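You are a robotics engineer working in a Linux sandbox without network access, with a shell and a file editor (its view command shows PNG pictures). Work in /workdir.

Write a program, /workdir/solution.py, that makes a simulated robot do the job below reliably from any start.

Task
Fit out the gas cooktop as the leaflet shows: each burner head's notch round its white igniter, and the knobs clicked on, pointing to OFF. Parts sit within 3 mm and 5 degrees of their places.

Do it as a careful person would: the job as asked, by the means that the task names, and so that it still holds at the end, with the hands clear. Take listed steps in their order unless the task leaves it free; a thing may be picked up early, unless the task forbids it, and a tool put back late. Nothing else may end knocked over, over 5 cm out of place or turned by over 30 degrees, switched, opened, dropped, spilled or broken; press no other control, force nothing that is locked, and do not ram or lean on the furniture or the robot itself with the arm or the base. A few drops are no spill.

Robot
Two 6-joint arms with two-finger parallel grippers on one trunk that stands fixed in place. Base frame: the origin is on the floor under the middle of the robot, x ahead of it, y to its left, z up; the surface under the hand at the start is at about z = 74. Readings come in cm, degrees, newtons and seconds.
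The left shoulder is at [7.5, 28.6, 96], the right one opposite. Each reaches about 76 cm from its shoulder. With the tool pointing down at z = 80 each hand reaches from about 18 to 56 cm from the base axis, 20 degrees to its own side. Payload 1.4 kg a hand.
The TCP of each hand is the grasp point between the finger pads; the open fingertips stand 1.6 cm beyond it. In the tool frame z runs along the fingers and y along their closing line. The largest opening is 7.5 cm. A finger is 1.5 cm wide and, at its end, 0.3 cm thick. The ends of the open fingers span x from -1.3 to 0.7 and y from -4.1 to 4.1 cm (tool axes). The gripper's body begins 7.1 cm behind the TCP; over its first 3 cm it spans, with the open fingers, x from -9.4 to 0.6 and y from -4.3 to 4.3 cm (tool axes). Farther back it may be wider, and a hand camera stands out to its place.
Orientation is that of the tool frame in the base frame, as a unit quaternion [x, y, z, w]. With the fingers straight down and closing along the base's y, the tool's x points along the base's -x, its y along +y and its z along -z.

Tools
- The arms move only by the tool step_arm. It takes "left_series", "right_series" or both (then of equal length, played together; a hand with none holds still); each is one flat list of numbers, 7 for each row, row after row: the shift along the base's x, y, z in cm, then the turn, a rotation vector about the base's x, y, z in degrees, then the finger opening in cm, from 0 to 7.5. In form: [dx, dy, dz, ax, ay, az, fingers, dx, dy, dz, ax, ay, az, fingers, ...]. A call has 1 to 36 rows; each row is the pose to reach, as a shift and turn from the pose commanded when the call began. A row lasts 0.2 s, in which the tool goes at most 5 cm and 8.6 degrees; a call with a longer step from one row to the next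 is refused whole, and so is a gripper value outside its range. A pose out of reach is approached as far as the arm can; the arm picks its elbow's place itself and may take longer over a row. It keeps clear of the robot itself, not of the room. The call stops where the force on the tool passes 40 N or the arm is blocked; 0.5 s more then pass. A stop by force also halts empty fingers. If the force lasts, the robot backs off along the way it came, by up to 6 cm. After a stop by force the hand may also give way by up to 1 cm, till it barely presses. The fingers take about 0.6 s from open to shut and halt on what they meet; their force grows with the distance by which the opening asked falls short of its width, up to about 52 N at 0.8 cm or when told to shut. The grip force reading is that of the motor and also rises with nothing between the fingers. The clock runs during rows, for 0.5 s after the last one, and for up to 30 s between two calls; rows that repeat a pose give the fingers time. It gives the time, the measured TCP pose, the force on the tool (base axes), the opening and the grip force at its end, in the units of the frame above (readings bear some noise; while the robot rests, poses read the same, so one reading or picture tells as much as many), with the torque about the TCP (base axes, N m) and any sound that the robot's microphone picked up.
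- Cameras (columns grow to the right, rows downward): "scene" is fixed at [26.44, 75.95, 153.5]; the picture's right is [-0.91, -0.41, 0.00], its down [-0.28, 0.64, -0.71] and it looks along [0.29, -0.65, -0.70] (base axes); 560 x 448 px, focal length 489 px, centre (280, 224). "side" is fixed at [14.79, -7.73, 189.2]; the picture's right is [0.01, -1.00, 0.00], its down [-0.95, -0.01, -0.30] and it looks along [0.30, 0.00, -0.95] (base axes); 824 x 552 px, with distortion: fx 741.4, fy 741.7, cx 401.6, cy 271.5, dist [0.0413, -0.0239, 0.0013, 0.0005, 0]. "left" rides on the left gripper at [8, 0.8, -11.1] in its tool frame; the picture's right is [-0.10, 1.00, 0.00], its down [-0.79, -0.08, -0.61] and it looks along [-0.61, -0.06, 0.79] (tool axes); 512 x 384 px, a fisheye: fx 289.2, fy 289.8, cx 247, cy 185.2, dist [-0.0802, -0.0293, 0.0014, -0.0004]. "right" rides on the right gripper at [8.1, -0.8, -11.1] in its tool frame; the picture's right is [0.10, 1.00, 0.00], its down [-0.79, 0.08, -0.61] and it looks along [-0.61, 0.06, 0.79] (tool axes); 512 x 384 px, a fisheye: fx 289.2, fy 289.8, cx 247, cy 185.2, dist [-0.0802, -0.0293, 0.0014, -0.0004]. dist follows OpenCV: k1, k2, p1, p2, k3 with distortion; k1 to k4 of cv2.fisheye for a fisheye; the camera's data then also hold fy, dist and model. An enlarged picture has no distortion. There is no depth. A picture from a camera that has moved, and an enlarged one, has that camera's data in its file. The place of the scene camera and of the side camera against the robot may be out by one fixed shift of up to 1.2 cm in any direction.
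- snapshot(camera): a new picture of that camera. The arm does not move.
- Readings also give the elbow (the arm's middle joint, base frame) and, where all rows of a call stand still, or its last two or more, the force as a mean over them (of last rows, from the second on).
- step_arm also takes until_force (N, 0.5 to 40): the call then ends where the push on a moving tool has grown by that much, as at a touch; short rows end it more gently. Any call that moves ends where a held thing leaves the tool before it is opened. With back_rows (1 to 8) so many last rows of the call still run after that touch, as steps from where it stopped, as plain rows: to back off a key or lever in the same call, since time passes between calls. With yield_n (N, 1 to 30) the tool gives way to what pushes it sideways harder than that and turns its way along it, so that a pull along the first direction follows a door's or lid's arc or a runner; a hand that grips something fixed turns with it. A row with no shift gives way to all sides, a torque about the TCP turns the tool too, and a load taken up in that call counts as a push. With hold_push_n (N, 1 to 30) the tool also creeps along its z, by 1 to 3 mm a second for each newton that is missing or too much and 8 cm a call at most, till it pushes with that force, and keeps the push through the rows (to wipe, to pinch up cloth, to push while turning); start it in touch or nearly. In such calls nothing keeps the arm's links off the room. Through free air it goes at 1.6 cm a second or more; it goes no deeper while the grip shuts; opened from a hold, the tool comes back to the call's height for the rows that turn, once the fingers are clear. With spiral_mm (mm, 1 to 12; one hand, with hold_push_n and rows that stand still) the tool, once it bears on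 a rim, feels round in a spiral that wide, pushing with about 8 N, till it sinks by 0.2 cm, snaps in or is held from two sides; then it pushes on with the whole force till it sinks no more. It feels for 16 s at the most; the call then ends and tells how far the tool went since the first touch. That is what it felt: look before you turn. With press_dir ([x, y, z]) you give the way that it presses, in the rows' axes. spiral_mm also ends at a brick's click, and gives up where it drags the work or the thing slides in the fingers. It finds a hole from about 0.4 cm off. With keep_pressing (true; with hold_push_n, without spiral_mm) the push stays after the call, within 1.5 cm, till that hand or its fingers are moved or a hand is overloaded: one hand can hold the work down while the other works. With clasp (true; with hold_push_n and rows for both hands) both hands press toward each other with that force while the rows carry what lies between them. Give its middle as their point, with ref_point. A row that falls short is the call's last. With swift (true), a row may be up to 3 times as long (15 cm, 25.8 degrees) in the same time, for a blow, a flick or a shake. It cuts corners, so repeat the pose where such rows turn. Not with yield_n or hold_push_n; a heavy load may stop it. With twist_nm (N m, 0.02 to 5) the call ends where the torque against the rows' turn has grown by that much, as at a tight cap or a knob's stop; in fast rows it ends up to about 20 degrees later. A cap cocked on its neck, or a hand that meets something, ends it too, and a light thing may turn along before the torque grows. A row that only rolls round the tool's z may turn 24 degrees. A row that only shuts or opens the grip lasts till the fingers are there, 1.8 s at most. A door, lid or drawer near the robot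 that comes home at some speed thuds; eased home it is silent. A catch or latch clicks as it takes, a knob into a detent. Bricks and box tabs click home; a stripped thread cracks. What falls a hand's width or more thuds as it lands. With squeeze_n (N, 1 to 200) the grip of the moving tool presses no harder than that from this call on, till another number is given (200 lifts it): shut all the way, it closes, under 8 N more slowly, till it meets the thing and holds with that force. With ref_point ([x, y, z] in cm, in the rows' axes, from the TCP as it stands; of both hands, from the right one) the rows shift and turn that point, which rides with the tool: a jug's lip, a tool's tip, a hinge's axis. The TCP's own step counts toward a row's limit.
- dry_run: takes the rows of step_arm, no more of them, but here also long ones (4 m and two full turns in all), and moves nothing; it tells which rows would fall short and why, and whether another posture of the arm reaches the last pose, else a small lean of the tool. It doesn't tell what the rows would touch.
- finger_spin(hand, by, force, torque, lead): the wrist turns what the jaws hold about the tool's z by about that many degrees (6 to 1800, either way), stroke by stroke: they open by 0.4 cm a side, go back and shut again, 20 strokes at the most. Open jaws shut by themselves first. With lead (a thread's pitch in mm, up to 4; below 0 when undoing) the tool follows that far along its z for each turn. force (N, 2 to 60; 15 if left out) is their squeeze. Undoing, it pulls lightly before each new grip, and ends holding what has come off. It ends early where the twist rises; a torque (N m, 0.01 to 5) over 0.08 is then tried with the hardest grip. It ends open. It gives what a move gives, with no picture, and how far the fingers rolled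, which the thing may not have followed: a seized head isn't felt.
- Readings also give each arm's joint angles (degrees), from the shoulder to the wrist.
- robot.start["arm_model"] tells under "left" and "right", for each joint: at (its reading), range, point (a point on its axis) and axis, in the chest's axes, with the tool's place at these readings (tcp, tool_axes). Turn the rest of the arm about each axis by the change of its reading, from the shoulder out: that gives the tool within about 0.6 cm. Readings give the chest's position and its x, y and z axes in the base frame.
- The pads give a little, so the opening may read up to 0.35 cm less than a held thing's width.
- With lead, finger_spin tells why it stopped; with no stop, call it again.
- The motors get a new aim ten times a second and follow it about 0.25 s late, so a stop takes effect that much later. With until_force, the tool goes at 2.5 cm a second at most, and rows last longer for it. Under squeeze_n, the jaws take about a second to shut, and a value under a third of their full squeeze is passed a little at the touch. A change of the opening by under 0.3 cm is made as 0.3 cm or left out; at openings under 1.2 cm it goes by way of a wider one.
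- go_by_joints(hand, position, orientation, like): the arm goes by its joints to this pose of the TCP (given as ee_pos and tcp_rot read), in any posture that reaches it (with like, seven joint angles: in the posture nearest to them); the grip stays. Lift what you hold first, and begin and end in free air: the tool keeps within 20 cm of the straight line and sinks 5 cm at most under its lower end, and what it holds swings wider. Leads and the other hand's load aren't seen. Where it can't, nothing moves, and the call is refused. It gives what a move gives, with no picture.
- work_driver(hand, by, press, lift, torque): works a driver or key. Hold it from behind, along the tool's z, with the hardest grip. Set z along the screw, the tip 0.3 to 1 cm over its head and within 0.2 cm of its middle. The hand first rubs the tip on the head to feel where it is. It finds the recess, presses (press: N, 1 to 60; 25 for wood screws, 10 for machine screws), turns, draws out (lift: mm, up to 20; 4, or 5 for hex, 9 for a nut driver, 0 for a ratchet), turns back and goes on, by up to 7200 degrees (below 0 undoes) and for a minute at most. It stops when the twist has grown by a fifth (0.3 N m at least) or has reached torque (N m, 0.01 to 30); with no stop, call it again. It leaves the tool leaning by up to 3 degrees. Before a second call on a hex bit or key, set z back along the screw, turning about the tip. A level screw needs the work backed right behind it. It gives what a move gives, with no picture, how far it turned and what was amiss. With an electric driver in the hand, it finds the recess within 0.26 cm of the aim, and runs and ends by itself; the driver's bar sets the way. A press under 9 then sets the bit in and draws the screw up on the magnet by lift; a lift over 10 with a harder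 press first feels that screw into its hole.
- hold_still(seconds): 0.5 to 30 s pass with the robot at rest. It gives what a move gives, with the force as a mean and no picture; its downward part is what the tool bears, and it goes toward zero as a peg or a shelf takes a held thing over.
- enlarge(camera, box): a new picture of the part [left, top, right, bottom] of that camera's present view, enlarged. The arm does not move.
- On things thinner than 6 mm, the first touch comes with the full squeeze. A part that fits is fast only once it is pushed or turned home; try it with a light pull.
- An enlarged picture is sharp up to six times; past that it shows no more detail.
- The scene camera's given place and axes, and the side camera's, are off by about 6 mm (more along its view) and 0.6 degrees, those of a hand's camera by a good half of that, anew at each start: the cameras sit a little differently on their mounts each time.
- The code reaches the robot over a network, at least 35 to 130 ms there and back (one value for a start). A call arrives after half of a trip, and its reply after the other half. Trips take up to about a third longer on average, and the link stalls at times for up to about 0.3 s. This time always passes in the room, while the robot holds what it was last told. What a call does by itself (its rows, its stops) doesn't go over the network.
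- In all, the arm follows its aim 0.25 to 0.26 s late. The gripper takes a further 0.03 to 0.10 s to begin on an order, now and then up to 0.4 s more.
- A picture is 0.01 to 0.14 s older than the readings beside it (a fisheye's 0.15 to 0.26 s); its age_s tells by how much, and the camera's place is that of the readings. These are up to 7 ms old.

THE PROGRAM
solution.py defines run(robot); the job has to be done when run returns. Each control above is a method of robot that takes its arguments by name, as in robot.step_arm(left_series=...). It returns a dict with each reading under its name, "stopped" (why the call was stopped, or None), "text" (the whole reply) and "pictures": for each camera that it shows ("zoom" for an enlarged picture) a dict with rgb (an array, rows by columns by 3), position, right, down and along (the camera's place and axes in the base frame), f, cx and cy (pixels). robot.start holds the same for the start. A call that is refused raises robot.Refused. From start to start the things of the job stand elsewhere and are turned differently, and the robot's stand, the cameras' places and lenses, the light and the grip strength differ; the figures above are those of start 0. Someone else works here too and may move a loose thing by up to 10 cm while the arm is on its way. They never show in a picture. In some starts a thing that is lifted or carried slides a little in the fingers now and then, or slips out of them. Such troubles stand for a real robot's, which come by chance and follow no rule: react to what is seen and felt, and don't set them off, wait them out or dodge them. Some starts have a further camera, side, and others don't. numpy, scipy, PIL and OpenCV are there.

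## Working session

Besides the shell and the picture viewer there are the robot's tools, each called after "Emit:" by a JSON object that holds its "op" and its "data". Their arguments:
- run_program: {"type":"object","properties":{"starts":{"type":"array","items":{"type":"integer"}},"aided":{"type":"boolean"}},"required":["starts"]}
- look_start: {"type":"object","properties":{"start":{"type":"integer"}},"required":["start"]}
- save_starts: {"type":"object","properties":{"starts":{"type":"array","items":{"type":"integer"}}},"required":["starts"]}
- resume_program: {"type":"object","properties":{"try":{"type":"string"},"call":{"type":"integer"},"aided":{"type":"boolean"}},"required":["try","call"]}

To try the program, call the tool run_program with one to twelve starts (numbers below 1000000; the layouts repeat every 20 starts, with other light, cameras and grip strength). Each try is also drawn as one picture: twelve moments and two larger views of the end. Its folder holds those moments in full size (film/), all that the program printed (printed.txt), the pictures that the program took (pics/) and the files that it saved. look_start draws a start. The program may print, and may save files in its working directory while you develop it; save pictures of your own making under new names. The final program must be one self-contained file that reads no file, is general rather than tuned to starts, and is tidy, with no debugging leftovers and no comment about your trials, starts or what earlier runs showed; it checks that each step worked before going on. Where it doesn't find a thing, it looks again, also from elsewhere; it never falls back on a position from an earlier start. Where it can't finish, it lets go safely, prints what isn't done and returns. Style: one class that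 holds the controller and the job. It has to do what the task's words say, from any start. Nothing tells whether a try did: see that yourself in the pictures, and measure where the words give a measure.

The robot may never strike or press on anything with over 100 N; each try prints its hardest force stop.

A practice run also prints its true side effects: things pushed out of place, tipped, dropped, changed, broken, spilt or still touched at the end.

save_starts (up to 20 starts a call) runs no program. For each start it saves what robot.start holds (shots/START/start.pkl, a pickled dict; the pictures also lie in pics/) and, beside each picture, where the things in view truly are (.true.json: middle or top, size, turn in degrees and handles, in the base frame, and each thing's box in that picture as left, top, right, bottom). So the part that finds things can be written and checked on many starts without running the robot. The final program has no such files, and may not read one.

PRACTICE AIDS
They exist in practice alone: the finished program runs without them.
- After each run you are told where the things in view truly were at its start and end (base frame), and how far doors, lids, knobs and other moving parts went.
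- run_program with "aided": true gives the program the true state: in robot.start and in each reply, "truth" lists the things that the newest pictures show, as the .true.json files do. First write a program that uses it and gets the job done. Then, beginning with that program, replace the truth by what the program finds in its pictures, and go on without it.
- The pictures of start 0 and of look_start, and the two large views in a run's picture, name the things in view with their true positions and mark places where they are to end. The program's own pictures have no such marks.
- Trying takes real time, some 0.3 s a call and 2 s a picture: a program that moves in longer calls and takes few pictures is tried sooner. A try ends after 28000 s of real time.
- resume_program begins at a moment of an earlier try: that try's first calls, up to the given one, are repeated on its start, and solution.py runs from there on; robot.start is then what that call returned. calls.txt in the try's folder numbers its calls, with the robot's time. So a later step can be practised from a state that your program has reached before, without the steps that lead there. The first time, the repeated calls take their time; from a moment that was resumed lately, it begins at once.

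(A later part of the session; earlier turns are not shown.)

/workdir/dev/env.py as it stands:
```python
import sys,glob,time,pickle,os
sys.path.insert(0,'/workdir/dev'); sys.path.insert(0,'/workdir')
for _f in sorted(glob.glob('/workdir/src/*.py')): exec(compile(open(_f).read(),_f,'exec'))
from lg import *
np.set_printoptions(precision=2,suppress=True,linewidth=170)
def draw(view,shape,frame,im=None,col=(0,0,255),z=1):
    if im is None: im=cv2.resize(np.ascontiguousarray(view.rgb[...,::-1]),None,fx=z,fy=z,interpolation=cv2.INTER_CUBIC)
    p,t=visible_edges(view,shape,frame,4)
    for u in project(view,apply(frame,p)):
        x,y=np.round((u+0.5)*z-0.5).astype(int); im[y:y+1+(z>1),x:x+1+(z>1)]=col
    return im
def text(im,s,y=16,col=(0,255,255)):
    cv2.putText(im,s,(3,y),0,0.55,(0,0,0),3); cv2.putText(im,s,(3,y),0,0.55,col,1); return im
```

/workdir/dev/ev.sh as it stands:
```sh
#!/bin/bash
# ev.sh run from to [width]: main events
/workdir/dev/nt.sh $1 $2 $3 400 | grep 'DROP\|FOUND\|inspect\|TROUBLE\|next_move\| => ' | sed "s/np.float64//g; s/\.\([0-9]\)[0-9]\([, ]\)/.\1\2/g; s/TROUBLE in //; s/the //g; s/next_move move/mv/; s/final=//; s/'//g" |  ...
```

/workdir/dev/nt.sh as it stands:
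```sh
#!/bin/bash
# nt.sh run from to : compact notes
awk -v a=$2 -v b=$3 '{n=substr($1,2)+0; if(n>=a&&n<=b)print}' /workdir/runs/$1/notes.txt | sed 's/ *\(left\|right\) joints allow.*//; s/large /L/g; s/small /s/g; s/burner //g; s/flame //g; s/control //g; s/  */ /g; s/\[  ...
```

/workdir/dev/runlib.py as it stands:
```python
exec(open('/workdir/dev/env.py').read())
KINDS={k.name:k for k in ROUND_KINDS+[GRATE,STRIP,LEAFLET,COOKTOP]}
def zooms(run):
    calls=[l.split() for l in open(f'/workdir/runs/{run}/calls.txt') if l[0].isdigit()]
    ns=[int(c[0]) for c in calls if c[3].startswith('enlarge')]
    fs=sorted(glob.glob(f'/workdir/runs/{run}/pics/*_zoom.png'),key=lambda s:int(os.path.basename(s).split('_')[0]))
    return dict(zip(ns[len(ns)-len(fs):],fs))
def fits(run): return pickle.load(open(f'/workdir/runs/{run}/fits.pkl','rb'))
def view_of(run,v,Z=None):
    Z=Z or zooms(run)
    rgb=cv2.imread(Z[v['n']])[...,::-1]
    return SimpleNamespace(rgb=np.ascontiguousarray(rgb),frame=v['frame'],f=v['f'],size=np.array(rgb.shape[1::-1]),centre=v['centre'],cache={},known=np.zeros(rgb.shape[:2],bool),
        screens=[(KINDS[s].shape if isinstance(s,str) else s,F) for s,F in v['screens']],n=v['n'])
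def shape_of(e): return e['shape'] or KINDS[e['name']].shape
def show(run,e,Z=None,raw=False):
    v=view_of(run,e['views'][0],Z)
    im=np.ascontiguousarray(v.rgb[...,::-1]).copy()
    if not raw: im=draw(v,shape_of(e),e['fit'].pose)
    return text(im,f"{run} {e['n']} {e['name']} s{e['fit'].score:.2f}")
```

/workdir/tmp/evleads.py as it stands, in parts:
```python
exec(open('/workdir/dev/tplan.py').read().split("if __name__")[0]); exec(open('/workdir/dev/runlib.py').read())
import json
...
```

Emit:
{"op": "run_program", "data": {"starts": [402,403,427,428,430,521], "aided": true}}

```text
start 402: the program ran to its end; ended at 1917 s after 937 calls; force stops 0; side effects: none; picture: runs/023_start402/film.png
truly, at the start (base frame, cm): large burner head middle [35.1, 22.7, 75.2], turned 69.0 degrees; large flame ring middle [34.1, 5.8, 74.7], turned -45.0 degrees; large burner cap middle [30.6, -35.0, 74.7], turned 9.0 degrees; burner grate middle [65.0, 34.7, 76.9], turned 96.0 degrees; small burner head middle [32.0, 41.1, 75.2], turned 80.0 degrees; small flame ring middle [63.1, -28.6, 74.7], turned 81.0 degrees; small burner cap middle [30.4, -15.7, 74.7], turned -138.0 degrees; burner grate middle [77.9, -31.8, 76.9], turned -6.0 degrees; control knob middle [68.9, 18.8, 75.2], turned -155.0 degrees; control knob middle [34.8, 30.7, 75.2], turned -88.0 degrees
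truly, at the end (base frame, cm): large burner head middle [57.5, 13.0, 78.9], turned -90.0 degrees; large flame ring middle [57.5, 13.0, 80.3], turned -108.0 degrees; large burner cap middle [57.6, 13.1, 81.1], turned 138.0 degrees; burner grate middle [57.6, 13.1, 80.5], turned 90.0 degrees; small burner head middle [57.5, -6.9, 78.9], turned -90.0 degrees; small flame ring middle [57.5, -6.9, 80.3], turned 29.0 degrees; small burner cap middle [57.5, -6.8, 81.1], turned 19.0 degrees; burner grate middle [57.5, -7.0, 80.5], turned 0.0 degrees; control knob middle [68.9, 18.8, 75.2], turned -155.0 degrees; control knob middle [45.2, 7.5, 78.9], turned -92.0 degrees
ped in row 4 (left hand): the held thing left the tool; the commanded pose is now the measured one
Trouble: the left arm was stopped: stopped in row 4 (left hand): the held thing left the tool; the commanded pose is now the measured one
Trouble: the right arm was stopped: stopped in row 5 (right hand): the held thing left the tool; the commanded pose is now the measured one
Trouble: the large burner cap is not where it was
Trouble: forced drop
Trouble: the large burner cap is not where it was
Trouble: the large burner cap is not where it was
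Trouble: the right arm was stopped: stopped in row 5 (right hand): the held thing left the tool; the commanded pose is now the measured one
Trouble: forced drop
Trouble: the right arm was stopped: stopped in row 3 (right hand): the held thing left the tool; the commanded pose is now the measured one
Trouble: the small burner cap is not in the fingers
Trouble: the left arm was stopped: stopped in row 24 (left hand): the held thing left the tool; the commanded pose is now the measured one
Trouble: the table does not take the part's weight
Trouble: the table does not take the part's weight
Trouble: forced drop
Trouble: the left hand does not rise
Trouble: the left arm does not get there
Trouble: the control knob is not where it was
Trouble: nothing near the control knob can be seen
Trouble: the control knob is not where it was
Trouble: nothing near the control knob can be seen
Trouble: nothing near the control knob can be seen
Trouble: nothing near the control knob can be seen
Trouble: nothing near the control knob can be seen
Trouble: nothing near the control knob can be seen
Trouble: nothing near the control knob can be seen
Trouble: nothing near the control knob can be seen
Trouble: nothing near the control knob can be seen
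Trouble: nothing near the control knob can be seen
Trouble: nothing near the control knob can be seen
Trouble: the control knob is not where it was
Trouble: nothing near the control knob can be seen
Trouble: nothing near the control knob can be seen
Trouble: nothing near the control knob can be seen
Trouble: nothing near the control knob can be seen
Trouble: nothing near the control knob can be seen
Trouble: the control knob is not where it was
Trouble: nothing near the control knob can be seen
Trouble: nothing near the control knob can be seen
Trouble: nothing near the control knob can be seen
Trouble: nothing near the control knob can be seen
Not done: the small burner's stem has no control knob.

start 403: the program ran to its end; ended at 1215 s after 824 calls; force stops 128, the hardest at 40 N; side effects: none; picture: runs/023_start403/film.png
truly, at the start (base frame, cm): large burner head middle [36.6, 14.0, 75.2], turned 34.0 degrees; large flame ring middle [37.7, -27.0, 74.7], turned 99.0 degrees; large burner cap middle [60.4, -14.5, 74.7], turned -36.0 degrees; burner grate middle [65.0, 56.7, 76.9], turned 61.0 degrees; small burner head middle [27.4, 47.8, 75.2], turned 35.0 degrees; small flame ring middle [37.0, -4.6, 74.7], turned -30.0 degrees; small burner cap middle [48.8, -16.8, 74.7], turned 121.0 degrees; burner grate middle [59.9, -31.6, 76.9], turned 86.0 degrees; control knob middle [41.7, 49.6, 75.2], turned 71.0 degrees; control knob middle [28.6, 21.1, 75.2], turned 54.0 degrees
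truly, at the end (base frame, cm): large burner head middle [57.5, 23.0, 78.9], turned -90.0 degrees; large flame ring middle [57.5, 23.0, 80.3], turned 129.0 degrees; large burner cap middle [57.6, 23.0, 81.1], turned -52.0 degrees; burner grate middle [57.7, 22.9, 80.5], turned 0.0 degrees; small burner head middle [57.5, 3.0, 78.9], turned -90.0 degrees; small flame ring middle [57.6, 3.0, 80.3], turned -40.0 degrees; small burner cap middle [31.8, -17.0, 74.7], turned -155.0 degrees; burner grate middle [59.9, -31.6, 76.9], turned 86.0 degrees; control knob middle [45.2, 8.5, 78.9], turned -90.0 degrees; control knob middle [45.2, 17.5, 78.9], turned -90.0 degrees
at 40 N (the readings are from after the stop); the commanded pose is now the measured one
Trouble: the left arm was stopped: stopped in row 3 (left hand): the force on the tool passed its limit at 40 N (the readings are from after the stop); the commanded pose is now the measured one
Trouble: the left arm was stopped: stopped in row 3 (left hand): the force on the tool passed its limit at 40 N (the readings are from after the stop); the commanded pose is now the measured one
Trouble: the left arm was stopped: stopped in row 3 (left hand): the force on the tool passed its limit at 40 N (the readings are from after the stop); the commanded pose is now the measured one
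Trouble: the left arm was stopped: stopped in row 3 (left hand): the force on the tool passed its limit at 40 N (the readings are from after the stop); the commanded pose is now the measured one
Trouble: the left arm was stopped: stopped in row 3 (left hand): the force on the tool passed its limit at 40 N (the readings are from after the stop); the commanded pose is now the measured one
Trouble: the left arm was stopped: stopped in row 3 (left hand): the force on the tool passed its limit at 40 N (the readings are from after the stop); the commanded pose is now the measured one
Trouble: the left arm was stopped: stopped in row 2 (left hand): the force on the tool passed its limit at 40 N (the readings are from after the stop); the commanded pose is now the measured one
Trouble: the left arm was stopped: stopped in row 3 (left hand): the force on the tool passed its limit at 40 N (the readings are from after the stop); the commanded pose is now the measured one
Trouble: the left arm was stopped: stopped in row 3 (left hand): the force on the tool passed its limit at 40 N (the readings are from after the stop); the commanded pose is now the measured one
Trouble: the left arm was stopped: stopped in row 3 (left hand): the force on the tool passed its limit at 40 N (the readings are from after the stop); the commanded pose is now the measured one
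Trouble: the left arm was stopped: stopped in row 3 (left hand): the force on the tool passed its limit at 40 N (the readings are from after the stop); the commanded pose is now the measured one
Trouble: forced drop
Trouble: forced drop
Trouble: forced drop
Trouble: the control knob is not where it was
Trouble: it is not seen how the control knob is turned
Not done: the small burner has no small burner cap.
Not done: the small burner has no burner grate.

start 427: the program ran to its end; ended at 3608 s after 2108 calls; force stops 0; side effects: ck knob1 on the floor; picture: runs/023_start427/film.png
truly, at the start (base frame, cm): large burner head middle [35.4, -6.1, 75.2], turned 100.0 degrees; large flame ring middle [37.8, -15.7, 74.7], turned -8.0 degrees; large burner cap middle [42.7, -43.0, 74.7], turned -144.0 degrees; burner grate middle [69.6, 34.9, 76.9], turned 74.0 degrees; small burner head middle [28.9, 18.9, 75.2], turned -125.0 degrees; small flame ring middle [34.5, -27.8, 74.7], turned -70.0 degrees; small burner cap middle [51.2, -29.8, 74.7], turned 53.0 degrees; burner grate middle [69.3, -37.3, 76.9], turned 143.0 degrees; control knob middle [51.4, 22.9, 75.2], turned -160.0 degrees; control knob middle [46.3, 38.4, 75.2], turned 71.0 degrees
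truly, at the end (base frame, cm): large burner head middle [57.6, 8.0, 78.9], turned -90.0 degrees; large flame ring middle [57.7, 8.0, 80.3], turned -9.0 degrees; large burner cap middle [57.7, 8.1, 81.1], turned -162.0 degrees; burner grate middle [57.6, 8.0, 80.5], turned 90.0 degrees; small burner head middle [57.5, -12.0, 78.9], turned -90.0 degrees; small flame ring middle [57.5, -12.0, 80.3], turned -120.0 degrees; small burner cap middle [57.6, -12.0, 81.1], turned 16.0 degrees; burner grate middle [57.5, -12.1, 80.5], turned -180.0 degrees; control knob middle [45.2, 2.5, 78.9], turned -90.0 degrees; control knob middle [49.6, 15.4, 1.2], turned -100.0 degrees
Trouble: the left arm was stopped: stopped in row 4 (left hand): the held thing left the tool; the commanded pose is now the measured one
Trouble: forced drop
Trouble: forced drop
Trouble: forced drop
Trouble: the right arm was stopped: stopped in row 7 (right hand): the held thing left the tool; the commanded pose is now the measured one
Trouble: forced drop
Trouble: no control knob is within reach for the small burner's stem
Trouble: no control knob is within reach for the small burner's stem
Trouble: no control knob is within reach for the small burner's stem
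Trouble: no control knob is within reach for the small burner's stem
Trouble: no control knob is within reach for the small burner's stem
Trouble: no control knob is within reach for the small burner's stem
Not done: the small burner's stem has no control knob.

start 428: the program ran to its end; ended at 995 s after 598 calls; force stops 0; side effects: none; picture: runs/023_start428/film.png
truly, at the start (base frame, cm): large burner head middle [33.4, 32.9, 75.2], turned -82.0 degrees; large flame ring middle [33.0, -29.1, 74.7], turned -88.0 degrees; large burner cap middle [55.3, -48.5, 74.7], turned -117.0 degrees; burner grate middle [76.3, 30.6, 76.9], turned -175.0 degrees; small burner head middle [51.6, 29.7, 75.2], turned -58.0 degrees; small flame ring middle [42.9, -41.6, 74.7], turned -74.0 degrees; small burner cap middle [36.3, -18.9, 74.7], turned 73.0 degrees; burner grate middle [76.7, -48.6, 76.9], turned 10.0 degrees; control knob middle [57.8, 19.2, 75.2], turned -74.0 degrees; control knob middle [60.7, 29.2, 75.2], turned 147.0 degrees
truly, at the end (base frame, cm): large burner head middle [57.6, 3.0, 78.9], turned -90.0 degrees; large flame ring middle [57.6, 3.0, 80.3], turned 2.0 degrees; large burner cap middle [57.7, 3.1, 81.1], turned -81.0 degrees; burner grate middle [57.6, 2.9, 80.5], turned 180.0 degrees; small burner head middle [57.5, -17.0, 78.9], turned -90.0 degrees; small flame ring middle [57.6, -17.0, 80.3], turned 6.0 degrees; small burner cap middle [57.7, -17.0, 81.1], turned 3.0 degrees; burner grate middle [57.5, -17.1, 80.5], turned 0.0 degrees; control knob middle [45.2, -11.5, 78.9], turned -90.0 degrees; control knob middle [45.2, -2.5, 78.9], turned -90.0 degrees
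Trouble: forced drop
Trouble: the large burner head is not where it was
Trouble: forced drop
Trouble: forced drop

start 430: the program ran to its end; ended at 1070 s after 642 calls; force stops 0; side effects: none; picture: runs/023_start430/film.png
truly, at the start (base frame, cm): large burner head middle [26.5, 27.5, 75.2], turned 77.0 degrees; large flame ring middle [31.3, -3.1, 74.7], turned -34.0 degrees; large burner cap middle [48.1, -32.8, 74.7], turned -173.0 degrees; burner grate middle [70.0, 37.0, 76.9], turned 169.0 degrees; small burner head middle [48.3, 47.4, 75.2], turned 174.0 degrees; small flame ring middle [42.2, -23.4, 74.7], turned 159.0 degrees; small burner cap middle [42.0, -41.8, 74.7], turned -110.0 degrees; burner grate middle [63.1, -32.5, 76.9], turned -104.0 degrees; control knob middle [39.5, 22.9, 75.2], turned 92.0 degrees; control knob middle [37.5, 30.4, 75.2], turned -91.0 degrees
truly, at the end (base frame, cm): large burner head middle [57.5, 13.0, 78.9], turned -92.0 degrees; large flame ring middle [57.5, 13.0, 80.3], turned -18.0 degrees; large burner cap middle [57.5, 13.0, 81.1], turned -90.0 degrees; burner grate middle [57.6, 13.0, 80.5], turned -180.0 degrees; small burner head middle [57.5, -7.0, 78.9], turned -90.0 degrees; small flame ring middle [57.5, -7.0, 80.3], turned 108.0 degrees; small burner cap middle [57.5, -7.1, 81.1], turned -11.0 degrees; burner grate middle [57.6, -6.9, 80.5], turned -90.0 degrees; control knob middle [45.2, 7.5, 78.9], turned -91.0 degrees; control knob middle [45.2, -1.5, 78.9], turned -90.0 degrees
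Trouble: the large flame ring is not where it was
Trouble: forced drop
Trouble: forced drop
Trouble: forced drop
Trouble: it is not seen how the control knob is turned

start 521: the program ran to its end; ended at 999 s after 623 calls; force stops 0; side effects: none; picture: runs/023_start521/film.png
truly, at the start (base frame, cm): large burner head middle [57.0, 24.6, 75.2], turned 143.0 degrees; large flame ring middle [45.3, -26.8, 74.7], turned -179.0 degrees; large burner cap middle [55.9, -32.2, 74.7], turned 29.0 degrees; burner grate middle [80.2, 31.7, 76.9], turned -170.0 degrees; small burner head middle [47.2, 38.5, 75.2], turned 143.0 degrees; small flame ring middle [61.5, -48.2, 74.7], turned -6.0 degrees; small burner cap middle [39.0, -0.7, 74.7], turned 149.0 degrees; burner grate middle [78.5, -42.2, 76.9], turned -99.0 degrees; control knob middle [55.5, 37.0, 75.2], turned 124.0 degrees; control knob middle [66.3, 37.9, 75.2], turned 176.0 degrees
truly, at the end (base frame, cm): large burner head middle [62.5, 7.9, 78.9], turned -88.0 degrees; large flame ring middle [62.5, 7.9, 80.3], turned -137.0 degrees; large burner cap middle [62.5, 7.8, 81.1], turned 153.0 degrees; burner grate middle [62.6, 8.0, 80.5], turned -180.0 degrees; small burner head middle [62.6, -12.0, 78.9], turned -90.0 degrees; small flame ring middle [62.5, -12.0, 80.3], turned 34.0 degrees; small burner cap middle [62.6, -12.0, 81.1], turned 89.0 degrees; burner grate middle [62.6, -11.9, 80.5], turned -90.0 degrees; control knob middle [50.2, 2.5, 78.9], turned -90.0 degrees; control knob middle [50.2, -6.5, 78.9], turned -88.0 degrees
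Trouble: forced drop
Trouble: forced drop
Trouble: forced drop
Trouble: the burner grate is not where it was
Trouble: forced drop
```

```bash
cd /workdir && N=$(grep -m1 "passed its limit" runs/023_start403/notes.txt | sed 's/\[\([0-9]*\)\].*/\1/'); echo $N; dev/ev.sh 023_start403 $((N-75)) $((N+1)) 170; dev/nt.sh 023_start403 $((N-12)) $((N+8)) 200 | grep -v ' yaw \|^\[[0-9]*\] -> ' | head -60
```

```text
340
[287] => [(Lcap, (36.3,6.4,74.0 y9.9 l0.0), False, truth[-0.1 -0.1 0. ] y58 l0)]
[288] mv 0.4 left T(35.9,6.3,76.1 h9.9 t25.0) -> T(57.4,23.5,82.4 h-10.4 t25.0) True
[318] => [(Lcap, (57.8,23.5,80.3 y-10.5 l0.1), True, truth[-0.2 -0.5 0.03] y38 l0)]
[319] mv 2.2 left T(48.0,-15.7,75.9 h-40.0 t45.0) -> T(56.8,3.9,82.3 h-30.4 t45.0) True
[333] DROP scap tumble 65 (36.1,-11.7,83.4 y83.8 l63.8)
[337] !! insert forced drop 
[340] !! travel left arm was stopped: stopped in row 5 (left hand): force on tool passed its limit at 40 N (readings are from after stop); commanded pose is now measured 
[328] find scap s0.82 c465 d[0.01 -0.04 0. ] r[-0.1 -0.1 -0. ] 0.6s
[328] err [0.45 2.83 -2.45] [5.76 3.32 -1.45]
[329] ~l n2 d[0. 0. 0.] r0.0 got[0.03 0.08 -0.04] F[-1.6 2. 0.5] w4.37/57.7 
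[330] find scap s0.81 c474 d[-0.05 -0.03 0.08] r[0. 0.2 0. ] 0.4s
[330] held (48.70,-16.24,74.04 y0.1 l0.4) in tool [0.76 -0.04 1.9 ] [-0.71 0. -0.7 ] truth[0.09 -0.46 -0.04] y-149 l0
[330] insert scap (57.61,3.49,80.37 y9.6 l0.0)
[330] travel left T(36.69,-10.68,84.50 h43.8 t20.0)
[331] ~l n3 d[0. 0. 4.65] r0.0 got[-0.05 0.12 4.09] F[-1.7 -0.3 -1.7] w4.37/57.7 
[332] ~l n2 d[0.05 -0.12 0.56] r0.5 got[0. -0.18 0.5 ] F[-1. -0.2 -0.5] w4.37/58.1 
[333] ~l n26 d[-11.47 4.67 3.17] r101.8 got[-11.14 4.61 3.63] F[-0.6 2.4 -0.5] w4.37/57.8 
[333] DROP scap tumble 65 (36.10,-11.70,83.40 y83.8 l63.8)
[334] ~l n5 d[0. 0. 0.] r0.0 got[0. -0.01 0.03] F[1.4 -0.9 0. ] w7.46/0.1 
[335] ~l n7 d[0. 0. 0.] r0.0 got[-0.01 0. 0. ] F[-0.1 -0.1 0.4] w7.46/0.1 
[336] ~l n5 d[0. 0. 2.] r0.0 got[0. 0.02 2.14] F[-1.2 1.1 0.4] w7.46/0.1 
[337] ~l n5 d[0. 0. 0.] r0.0 got[-0.12 0.07 -0.24] F[-0.2 -0.7 -0.2] w0.0/43.1 
[337] !! TROUBLE in insert forced drop 
[337] recover
[337] give_up_held
[338] ~l n6 d[0. 0. 3.88] r0.0 got[2.24 -2.29 4.64] F[-2.3 2.4 -0.7] w0.0/43.0 
[338] check_table
[339] unconfirmed [('scap', '(35.96,-11.61,85.33 y83.8 l64.0)', True)]
[339] travel left T(-4.00,60.00,94.00 h108.0 t0.0)
[340] ~l n5 d[0. 0. 0.62] r0.0 got[1.13 -1. -2.12] F[-5.6 6.2 -3.7] w0.0/0.0 stopped in row 5 (left hand): the force on the tool passed its limit at 40 N (the readings are from after the stop); the co
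[340] !! TROUBLE in travel the left arm was stopped: stopped in row 5 (left hand): the force on the tool passed its limit at 40 N (the readings are from after the stop); the commanded pose is now the 
[340] recover
[341] ~l n5 d[0. 0. 1.38] r0.0 got[-0.02 0.21 -1.71] F[-2.4 2.6 -0.9] w0.0/0.1 stopped in row 3 (left hand): the force on the tool passed its limit at 40 N (the readings are from after the stop); the 
[341] check_table
[342] unconfirmed [('scap', '(35.96,-11.61,85.33 y83.8 l64.0)', True)]
[342] travel left T(-4.00,60.00,94.00 h108.0 t0.0)
[343] ~l n6 d[0. 0. 4.44] r0.0 got[-0.19 0.2 -1.72] F[-3.5 2.4 -3.2] w0.0/0.0 stopped in row 2 (left hand): the force on the tool passed its limit at 40 N (the readings are from after the stop); the c
[343] !! TROUBLE in travel the left arm was stopped: stopped in row 2 (left hand): the force on the tool passed its limit at 40 N (the readings are from after the stop); the commanded pose is now the 
[343] recover
[344] ~l n6 d[0. 0. 4.81] r0.0 got[-0.09 0.1 -1.09] F[-0.5 1.5 -1.2] w0.0/0.1 stopped in row 3 (left hand): the force on the tool passed its limit at 40 N (the readings are from after the stop); the c
[344] check_table
[345] unconfirmed [('scap', '(35.96,-11.61,85.33 y83.8 l64.0)', True)]
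[345] travel left T(-4.00,60.00,94.00 h108.0 t0.0)
[346] ~l n7 d[0. 0. 7.25] r0.0 got[0.08 -0.01 -0.07] F[-3.9 3.2 -1. ] w0.0/0.0 stopped in row 3 (left hand): the force on the tool passed its limit at 40 N (the readings are from after the stop); the 
[346] !! TROUBLE in travel the left arm was stopped: stopped in row 3 (left hand): the force on the tool passed its limit at 40 N (the readings are from after the stop); the commanded pose is now the 
[346] recover
[347] ~l n6 d[0. 0. 5.97] r0.0 got[-0.15 0.17 -0.93] F[0.5 0.5 -0.7] w0.0/0.1 stopped in row 2 (left hand): the force on the tool passed its limit at 40 N (the readings are from after the stop); the c
[347] check_table
[348] unconfirmed [('scap', '(35.96,-11.61,85.33 y83.8 l64.0)', True)]
[348] travel left T(-4.00,60.00,94.00 h108.0 t0.0)
```

```bash
cd /workdir && grep -n "^\[33[3-8]\]  *~" runs/023_start403/notes.txt | cut -c1-420 | tail -2; sed -n 335,343p runs/023_start403/calls.txt | cut -c1-160; grep -n "~l" runs/023_start403/notes.txt | awk -F'[][]' '$2>=346 && $2<620' | awk 'NR%14==0' | cut -c1-120 | head -12; ls runs/023_start403/pics | awk -F_ '$1>=1' | sed -n 1,3p; python3 - <<'EOF'
exec(open('/workdir/dev/runlib.py').read())
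run='023_start403'; Z=zooms(run)
ns=[n for n in Z if 338<=n<=350]; print(ns,[Z[n] for n in ns][:2])
fs=sorted(glob.glob(f'runs/{run}/pics/*')); i=fs.index(os.path.relpath(Z[339],'/workdir')); print([os.path.basename(f) for f in fs[i-8:i+8]])
EOF
```

```text
778:[337]    ~l n5 d[0. 0. 0.] r0.0 got[-0.12  0.07 -0.24] F[-0.2 -0.7 -0.2] w0.0/43.1   
782:[338]    ~l n6 d[0.   0.   3.88] r0.0 got[ 2.24 -2.29  4.64] F[-2.3  2.4 -0.7] w0.0/43.0   
335 521.9 s step_arm
336 523.5 s step_arm
337 525.4 s step_arm
338 527.2 s step_arm
339 527.2 s enlarge
340 529.3 s step_arm
341 530.2 s step_arm
342 530.3 s enlarge
343 531.8 s step_arm
845:[365]    ~l n8 d[0.   0.   9.68] r0.0 got[-0.04  0.05 -0.24] F[ 0.9 -0.9 -0.3] w0.0/0.0  stopped in row 3 (left hand
895:[386]    ~l n7 d[0.   0.   6.38] r0.0 got[-0.12 -0.01 -0.23] F[-2.4  1.9 -0.8] w0.0/0.1  stopped in row 3 (left hand
942:[407]     ~l n8 d[ 0.    0.   11.51] r0.0 got[-0.51  0.48 -2.85] F[-3.5  3.4 -1.9] w0.0/0.0  stopped in row 3 (left 
992:[428]     ~l n9 d[ 0.    0.   12.79] r0.0 got[ 0.79 -0.76  2.75] F[-0.1  0.4  1.3] w0.0/0.2  stopped in row 4 (left 
1042:[449]     ~l n8 d[0.   0.   9.04] r0.0 got[ 0.17 -0.13  0.77] F[-3.1  2.7 -0.1] w0.0/0.1  stopped in row 3 (left ha
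1088:[469]    ~l n8 d[0.   0.   9.27] r0.0 got[-0.12 -0.01  0.02] F[-2.9  1.2 -1.5] w0.0/0.0  stopped in row 3 (left han
1134:[487]   ~l n8 d[ 0.    0.   10.57] r0.0 got[-0.07  0.09  0.05] F[-2.1  3.2 -1. ] w0.0/0.1  stopped in row 3 (left h
1189:[508]    ~l n7 d[0. 0. 7.] r0.0 got[ 0.11 -0.12  0.44] F[-4.3  3.2 -2.2] w0.0/0.1  stopped in row 3 (left hand): th
1239:[529]    ~l n7 d[0.   0.   8.69] r0.0 got[-0.11  0.11  0.06] F[-1.2  1.  -2.3] w0.0/0.0  stopped in row 3 (left han
1281:[550]    ~l n12 d[ -6.54 -20.75   1.89] r38.0 got[ -6.97 -20.48   1.8 ] F[ 0.7  0.6 -4. ] w0.67/57.5   stops so far
1318:[571]    ~l n3 d[ 0.02 -0.03 -3.03] r0.4 got[ 0.04  0.03 -3.05] F[-0.2 -0.7  1.3] w2.81/0.2 {'until_force': 15}  st
1360:[592]     ~l n2 d[0.   0.   2.44] r0.0 got[0.15 0.01 2.41] F[-0.3 -0.3  0. ] w2.78/0.1   stops so far: 128, the har
002_zoom.json
002_zoom.png
006_zoom.json
[339, 342, 345, 348] ['/workdir/runs/023_start403/pics/382_zoom.png', '/workdir/runs/023_start403/pics/385_zoom.png']
['366_zoom.png', '368_zoom.json', '368_zoom.png', '370_zoom.json', '370_zoom.png', '372_zoom.json', '372_zoom.png', '382_zoom.json', '382_zoom.png', '385_zoom.json', '385_zoom.png', '388_zoom.json', '388_zoom.png', '391_zoom.json', '391_zoom.png', '394_zoom.json']
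```

View /workdir/runs/023_start403/film.png

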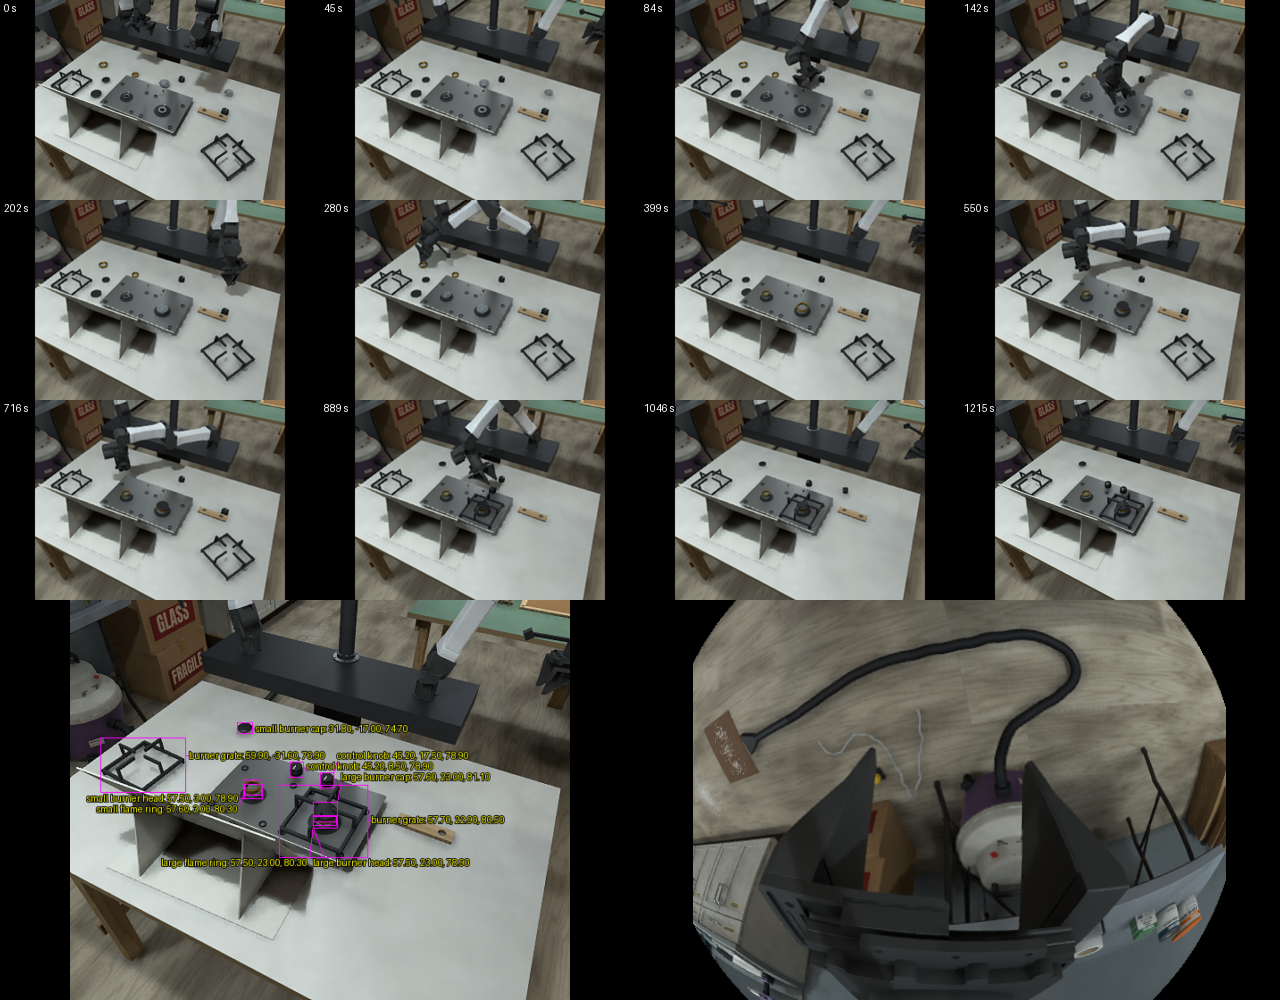

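```bash
cd /workdir && wc -l src/*.py && cat src/a_head.py src/b_geom.py src/f_kin.py
```

```text
    15 src/a_head.py
    80 src/b_geom.py
   155 src/c_shape.py
   371 src/d_vision.py
   127 src/e_models.py
   250 src/f_kin.py
  1084 src/g_job.py
  2082 total
"""Fit out a gas cooktop: burner heads, flame rings, caps, grates and knobs, in the leaflet's order.

Parts and cooktop are located by fitting their edges in camera pictures. The hand camera measures
the hand against the work before every grasp and the held part against its seat before every
placement, so that neither the arms' nor the cameras' calibration has to be trusted.
Lengths are in cm, poses are 4 x 4 matrices, and angles are in degrees unless stated.
"""
import itertools
from types import SimpleNamespace

import cv2
import numpy as np
from scipy.spatial import ConvexHull
from scipy.spatial.transform import Rotation


# ---------------------------------------------------------------------------------------------
# Rigid motions
# ---------------------------------------------------------------------------------------------

UP = np.array([0.0, 0.0, 1.0])


def pose(position=(0, 0, 0), rotation=None):
    result = np.eye(4)
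    result[:3, 3] = position
    if rotation is not None:
        result[:3, :3] = rotation
    return result


def turn(vector):
    """Rotation matrix of a rotation vector in degrees."""
    return cv2.Rodrigues(np.radians(np.asarray(vector, float)))[0]


def turn_of(rotation):
    return Rotation.from_matrix(rotation).as_rotvec(degrees=True)


def level_pose(position, yaw=0.0):
    return pose(position, turn(UP * yaw))


def inverse(frame):
    return pose(-frame[:3, :3].T @ frame[:3, 3], frame[:3, :3].T)


def apply(frame, points):
    return np.asarray(points, float) @ frame[:3, :3].T + frame[:3, 3]


def shifted(frame, shift):
    return pose(frame[:3, 3] + shift, frame[:3, :3])


def norm(vectors):
    return np.sqrt(np.sum(np.square(vectors), axis=-1))


def wrap(angle, period=360.0):
    return (angle + period / 2) % period - period / 2


def yaw_of(frame):
    return np.degrees(np.arctan2(frame[1, 0] - frame[0, 1], frame[0, 0] + frame[1, 1]))


def lean_of(frame):
    return np.degrees(np.arccos(np.clip(frame[2, 2], -1, 1)))


def leans_otherwise(frame, others):
    return all(other[:3, 2] @ frame[:3, 2] < 0.9 for other in others)


def swing(start, end):
    """The shortest rotation that takes one unit vector to another."""
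    axis = np.cross(start, end)
    return turn(axis / max(norm(axis), 1e-9) * np.degrees(np.arctan2(norm(axis), start @ end)))


def blend(start, end, share):
    rotation = turn_of(end[:3, :3] @ start[:3, :3].T)
    return pose(start[:3, 3] + (end - start)[:3, 3] * share, turn(rotation * share) @ start[:3, :3])


def pose_distance(first, second):
    """How far poses are apart, in cm; a turn counts as the way of a point 5 cm from its axis."""
    difference = first - second
    return np.hypot(norm(difference[..., :3, 3]), 3.5 * norm(norm(difference[..., :3, :3])))


def square(centre, half):
    return np.asarray(centre) + [(x, y, 0) for x in (-half, half) for y in (-half, half)]


# ---------------------------------------------------------------------------------------------
# The arms: reach, bulk and grasps
# ---------------------------------------------------------------------------------------------

SIDES = {"left": 1, "right": -1}
WIDEST = 7.5
HEADINGS = np.arange(0, 360, 10)
TURNS = np.array([level_pose((0, 0, 0), heading) for heading in HEADINGS])
TILTS = np.r_[-36:0:12, 0:66:5]
# Sections of a finger: tool z, its back's x, and its inner and outer face beyond half the opening.
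FINGER = np.array([(1.6, -0.79, -0.02, 0.29), (-1.0, -2.88, 0.07, 0.76), (-3.5, -5.24, 0.25, 1.8),
                   (-7.1, -8.6, 0.4, 3.0)])
FINGER_FRONT = 0.62
PALM = (-9.4, -4.8, -20), (1.2, 4.8, -7.1)
HAND_CAMERA = [(x, y, z) for x, z in ((8.4, -10.55), (9.95, -12.5), (8, -14), (6.5, -12.1))
               for y in (2.2, -2.2)]
CHASSIS = np.array([(3, 0, 14.5, 43, 0, 88, 0)], float)


def shoulder(hand):
    return np.array([6.0, 30.0 * SIDES[hand], 96.0])


def tool_pose(position, heading, tilt):
    """The fingers close level and lean from straight down by `tilt`, toward `heading`."""
    return pose(position, turn(UP * heading) @ turn([0, 180 - tilt, 0]))


def joint_room(hand, frames):
    """The least distance of any joint from its limit, in degrees; a cm of reach counts as 5."""
    upper, fore, link = 26.4, 25.224, 7.4
    axes = frames[..., :3, :3]
    wrist = frames[..., :3, 3] - axes @ [4.4, 0, 16.63] - shoulder(hand)
    radius = norm(wrist[..., :2])
    outward = wrist * [1, 1, 0] / radius[..., None]
    along = axes[..., 2]
    side = np.arcsin(np.clip(np.cross(outward, along)[..., 2], -1, 1))
    pitch = np.arctan2(-along[..., 2], np.sum(along * outward, -1))
    out, up = radius - 2 - link * np.cos(pitch), wrist[..., 2] + link * np.sin(pitch)
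    span = np.hypot(out, up)
    bend = np.arccos(np.clip((span ** 2 - upper ** 2 - fore ** 2) / (2 * upper * fore), -1, 1))
    lean = np.arctan2(out, up) - np.arctan2(fore * np.sin(bend), upper + fore * np.cos(bend))
    unrolled = -np.sin(pitch)[..., None] * outward - np.cos(pitch)[..., None] * UP
    roll = np.arctan2(np.sum(np.cross(unrolled, axes[..., 0]) * along, -1),
                      np.sum(unrolled * axes[..., 0], -1))
    side, pitch, bend, lean, roll = np.degrees([side, pitch, bend, lean, roll])
    return np.min([5 * (upper + fore - span), 3 * (radius - 10), 161 - bend, 103 - abs(lean - 15),
                   88 - abs(pitch - lean - bend + 76.24), 88 - abs(side), 118 - abs(roll)], axis=0)


def finger_points(opening):
    """Points all over both fingers, in the tool's frame."""
    points = []
    for z in (1.6, 0.8, 0, -1, -2.2, -3.5, -5.2, -7.1):
        back, inner, outer = (np.interp(-z, -FINGER[:, 0], column) for column in FINGER.T[1:])
        points += [(x, side * (opening / 2 + y), z) for side in (1, -1) for y in (inner, outer)
                   for x in np.linspace(back, FINGER_FRONT, int(2 - back / 1.7))]
    points += [(FINGER_FRONT, side * opening / 2, z) for side in (1, -1) for z in (-0.35, -0.7, -1.4, -1.8)]
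    return np.array(points)


def tips_of(tool):
    """The height of the fingers' lowest point."""
    return apply(tool, finger_points(0))[:, 2].min()


def bulk_points():
    """Points on the gripper's body and camera, in the tool's frame."""
    (back, right, _), (front, left, z) = PALM
    face = itertools.product(np.linspace(back, front, 4), np.linspace(right, left, 4), [z])
    return np.vstack([list(face), box_corners(*PALM), HAND_CAMERA])


def gripper_shape(opening):
    """The gripper as its own camera sees it: the fingers' edges, and what hides the work."""
    lines, solids = [], [box_corners(*PALM)]
    for side in (1, -1):
        def corner(x, y, z):
            return x, side * (opening / 2 + y), z
        back = [corner(x, inner, z) for z, x, inner, _ in FINGER]
        crest = [corner(FINGER_FRONT, outer, z) for z, _, _, outer in FINGER]
        tip, heel = corner(FINGER_FRONT, -0.04, 1.6), corner(FINGER_FRONT, 0.2, -3)
        outline = [*back[2::-1], tip, *crest[:2], corner(FINGER_FRONT, 1.58, -3)]
        lines += [*zip(outline, outline[1:]), (tip, heel)]
        flank = [corner(x, inner + 0.3, z) for z, x, inner, _ in FINGER]
        front = [corner(FINGER_FRONT, inner, z) for z, _, inner, _ in FINGER]
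        solids += [np.array([part[i:i + 2] for part in (back, crest, flank, front)]).reshape(-1, 3)
                   for i in range(3)]
    return make_shape(lines=lines), make_shape(solids=solids)


def outline_points(kind):
    """Points on the underside of a part, in its own frame."""
    if kind.is_round:
        return RING * kind.width / 2
    edge = np.linspace(*kind.shape.corners[[0, -1], 0], 9)
    return np.array([(x, y, 0) for x in edge for y in edge])


def blocks_of(thing):
    """A thing's obstacle blocks in the base frame, each with its yaw as a last column."""
    blocks = np.c_[thing.kind.blocks, np.full(len(thing.kind.blocks), yaw_of(thing.pose))]
    if lean_of(thing.pose) > 8:
        points = apply(thing.pose, thing.kind.shape.points)
        middle = apply(thing.pose, thing.kind.shape.middle)[:2]
        return np.array([[*middle, 0, 0, norm(points[:, :2] - middle).max(), points[:, 2].max(), 0]])
    blocks[:, :2] = apply(thing.pose, blocks[:, :3] * [1, 1, 0])[:, :2]
    blocks[:, 5] += thing.pose[2, 3]
    return blocks


def gaps(points, blocks):
    """How far each point is beside and above each block."""
    x, y, half_x, half_y, radius, top, yaw = blocks.T
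    dx, dy = points[..., :1] - x, points[..., 1:2] - y
    cos, sin = np.cos(np.radians(yaw)), np.sin(np.radians(yaw))
    beside = np.hypot(np.maximum(abs(dx * cos + dy * sin) - half_x, 0),
                      np.maximum(abs(dy * cos - dx * sin) - half_y, 0)) - radius
    return np.maximum(beside, 0), points[..., 2:] - top


def spread_over(frames, points):
    """The points as carried by each of several frames."""
    return points @ np.swapaxes(frames[..., :3, :3], -1, -2) + frames[..., None, :3, 3]


def clearance(frames, opening, blocks):
    """The room that the gripper has in each pose.

    The fingertips' height is set by sight, so a little room under them is worth a lot.
    """
    room = []
    for points, worth, loss in ((finger_points(opening), 5, 0), (bulk_points(), 1, 0.5)):
        beside, above = gaps(spread_over(frames, points), blocks)
        room.append(np.hypot(beside, worth * np.maximum(above, 0)).min((-1, -2)) - loss)
    return np.minimum(*room)


def width_in(kind, grasp):
    """A part's width between the jaws: they take it by its rim, or else by its faces."""
    return kind.height if kind.is_round and abs(grasp[2, 1]) > 0.8 else kind.width


def opening_for(kind, grasp=np.eye(4)):
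    return float(np.clip(width_in(kind, grasp) + 1.7, 2.8, WIDEST))


def pad_of(tilt):
    """The point between the fingertips that goes to the grip, in the tool's frame."""
    return np.interp(tilt, [-30, 30], [-0.58, 0.42]), 0, 1.6


def grasps_of(kind):
    """Tool poses in the part's frame by grip, heading and tilt, and what speaks against each."""
    frames = np.zeros((len(kind.grips), len(HEADINGS), len(TILTS), 4, 4))
    costs = np.zeros(frames.shape[:3])
    for i, (x, y, height, cost) in enumerate(kind.grips):
        for j, tilt in enumerate(TILTS):
            tool = tool_pose((0, 0, 0), 0, tilt)
            pad = apply(tool, pad_of(tilt))
            frames[i, :, j] = TURNS @ shifted(tool, [x - pad[0], y, height - tips_of(tool)])
            costs[i, :, j] = cost + ((tilt - 15) / 25) ** 2 + 8 * (tilt < 0)
    if not kind.is_round:
        costs[:, HEADINGS % 90 != 0] = costs[:, :, TILTS < 20] = np.inf
    return frames, costs


def seating_costs(kind):
    """What speaks against a grasp, by heading and tilt, where the part goes into its seat.

    A knob is pressed on from above with the burners in view; a head's igniter is not to be touched.
    """
    heading, tilt = np.meshgrid(abs(wrap(HEADINGS)), TILTS, indexing="ij")
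    barred = (tilt < 0) | (bool(kind.shape.notch) & (abs(heading - 90) < 25))
    pressing = 0.8 * np.maximum(tilt - 30, 0) + 0.25 * np.maximum(heading - 80, 0)
    return np.where(barred, np.inf, pressing * (kind is KNOB))


def level_grasps(kind, frame, by_faces):
    """Grasps with level jaws, by the widest rim or the faces, on a round part that lies any way up."""
    _, _, radius, z = kind.shape.circles.T
    waist = apply(frame, UP * (kind.height / 2 if by_faces else z[radius > radius.max() - 0.01].mean()))
    floor = height_span(kind.shape, frame)[0] + 0.25
    tools = []
    for heading, tilt in itertools.product(range(0, 360, 5), range(-40, 56, 5)):
        tool = tool_pose((0, 0, 0), heading, tilt)
        slant = abs(tool[:3, 1] @ frame[:3, 2])
        if slant > 0.996 if by_faces else slant < 0.06:
            tool = shifted(tool, waist - apply(tool, (0, 0, 1.1)))
            tools.append(shifted(tool, UP * max(0, floor - tips_of(tool))))
    return inverse(frame) @ np.reshape(tools, (-1, 4, 4))


def postures(kind, fallen):
    """The orientations in which to look for a thing that stands upright or may have fallen."""
    if not kind.is_round:
        return [turn(UP * yaw) for yaw in range(0, kind.yaws[1], 6)]
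    leans = [18, 35, 62, 90] + ([] if kind.reversible else [120, 145, 165, 180])
    return [np.eye(3)] + [turn(UP * yaw) @ turn([0, lean, 0]) for lean in leans if fallen
                          for yaw in range(0, 360, 24 if lean < 180 else 360)]


def matched(kind, goal, frame):
    """The goal, turned as the part is if its turn does not matter."""
    return goal if kind.yaws else goal @ level_pose((0, 0, 0), yaw_of(inverse(goal) @ frame))


def misfit(kind, frame, goal):
    """The farthest that any point of a part's outline is from where it should be."""
    points = outline_points(kind)
    return norm(apply(frame, points) - apply(goal, points)).max()


def line_between(start, goal, step=3.0, angle=6.0):
    """Poses that lead straight from one pose to another; the first is left out."""
    shift, rotation = goal[:3, 3] - start[:3, 3], turn_of(goal[:3, :3] @ start[:3, :3].T)
    count = int(max(norm(shift) / step, norm(rotation) / angle)) + 1
    return [blend(start, goal, share) for share in np.arange(1, count + 1) / count]


def arc_between(hand, start, goal):
    """Poses that swing round the arm's base from one pose to another; the first is left out."""
    base, ends, rests = shoulder(hand) * [1, 1, 0], [], []
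    for frame in (start, goal):
        x, y, z = frame[:3, 3] - base
        bearing = np.degrees(np.arctan2(y, x))
        heading = bearing + wrap(np.degrees(np.arctan2(-frame[0, 1], frame[1, 1])) - bearing)
        ends.append(np.array([np.hypot(x, y), z, bearing, heading]))
        rests.append(turn(-UP * heading) @ frame[:3, :3])
    change, nod = ends[1] - ends[0], turn_of(rests[1] @ rests[0].T)
    length = norm([*change[:2], np.radians(change[2]) * max(ends[0][0], ends[1][0])])
    count = int(max(length / 3, np.hypot(change[3], norm(nod)) / 6)) + 1
    frames = []
    for share in np.arange(1, count + 1) / count:
        radius, z, bearing, heading = ends[0] + change * share
        frames.append(pose(base + turn(UP * bearing) @ [radius, 0, z],
                           turn(UP * heading) @ turn(nod * share) @ rests[0]))
    return frames


def lens_pixels(lens, local):
    """Where points, given in a camera's frame, show in its own (distorted) picture."""
    off_axis = np.arctan2(norm(local[:, :2]), local[:, 2])
    k1, k2 = lens.get("dist", (0, 0))[:2]
    radius = np.minimum(off_axis, 1.2)
    radius = radius if lens.get("model") == "fisheye" else np.tan(np.minimum(radius, 0.9))
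    radius = radius * (1 + k1 * radius ** 2 + k2 * radius ** 4) * lens["f"]
    return local[:, :2] * (radius / (norm(local[:, :2]) + 1e-9))[:, None] + [lens["cx"], lens["cy"]]
```

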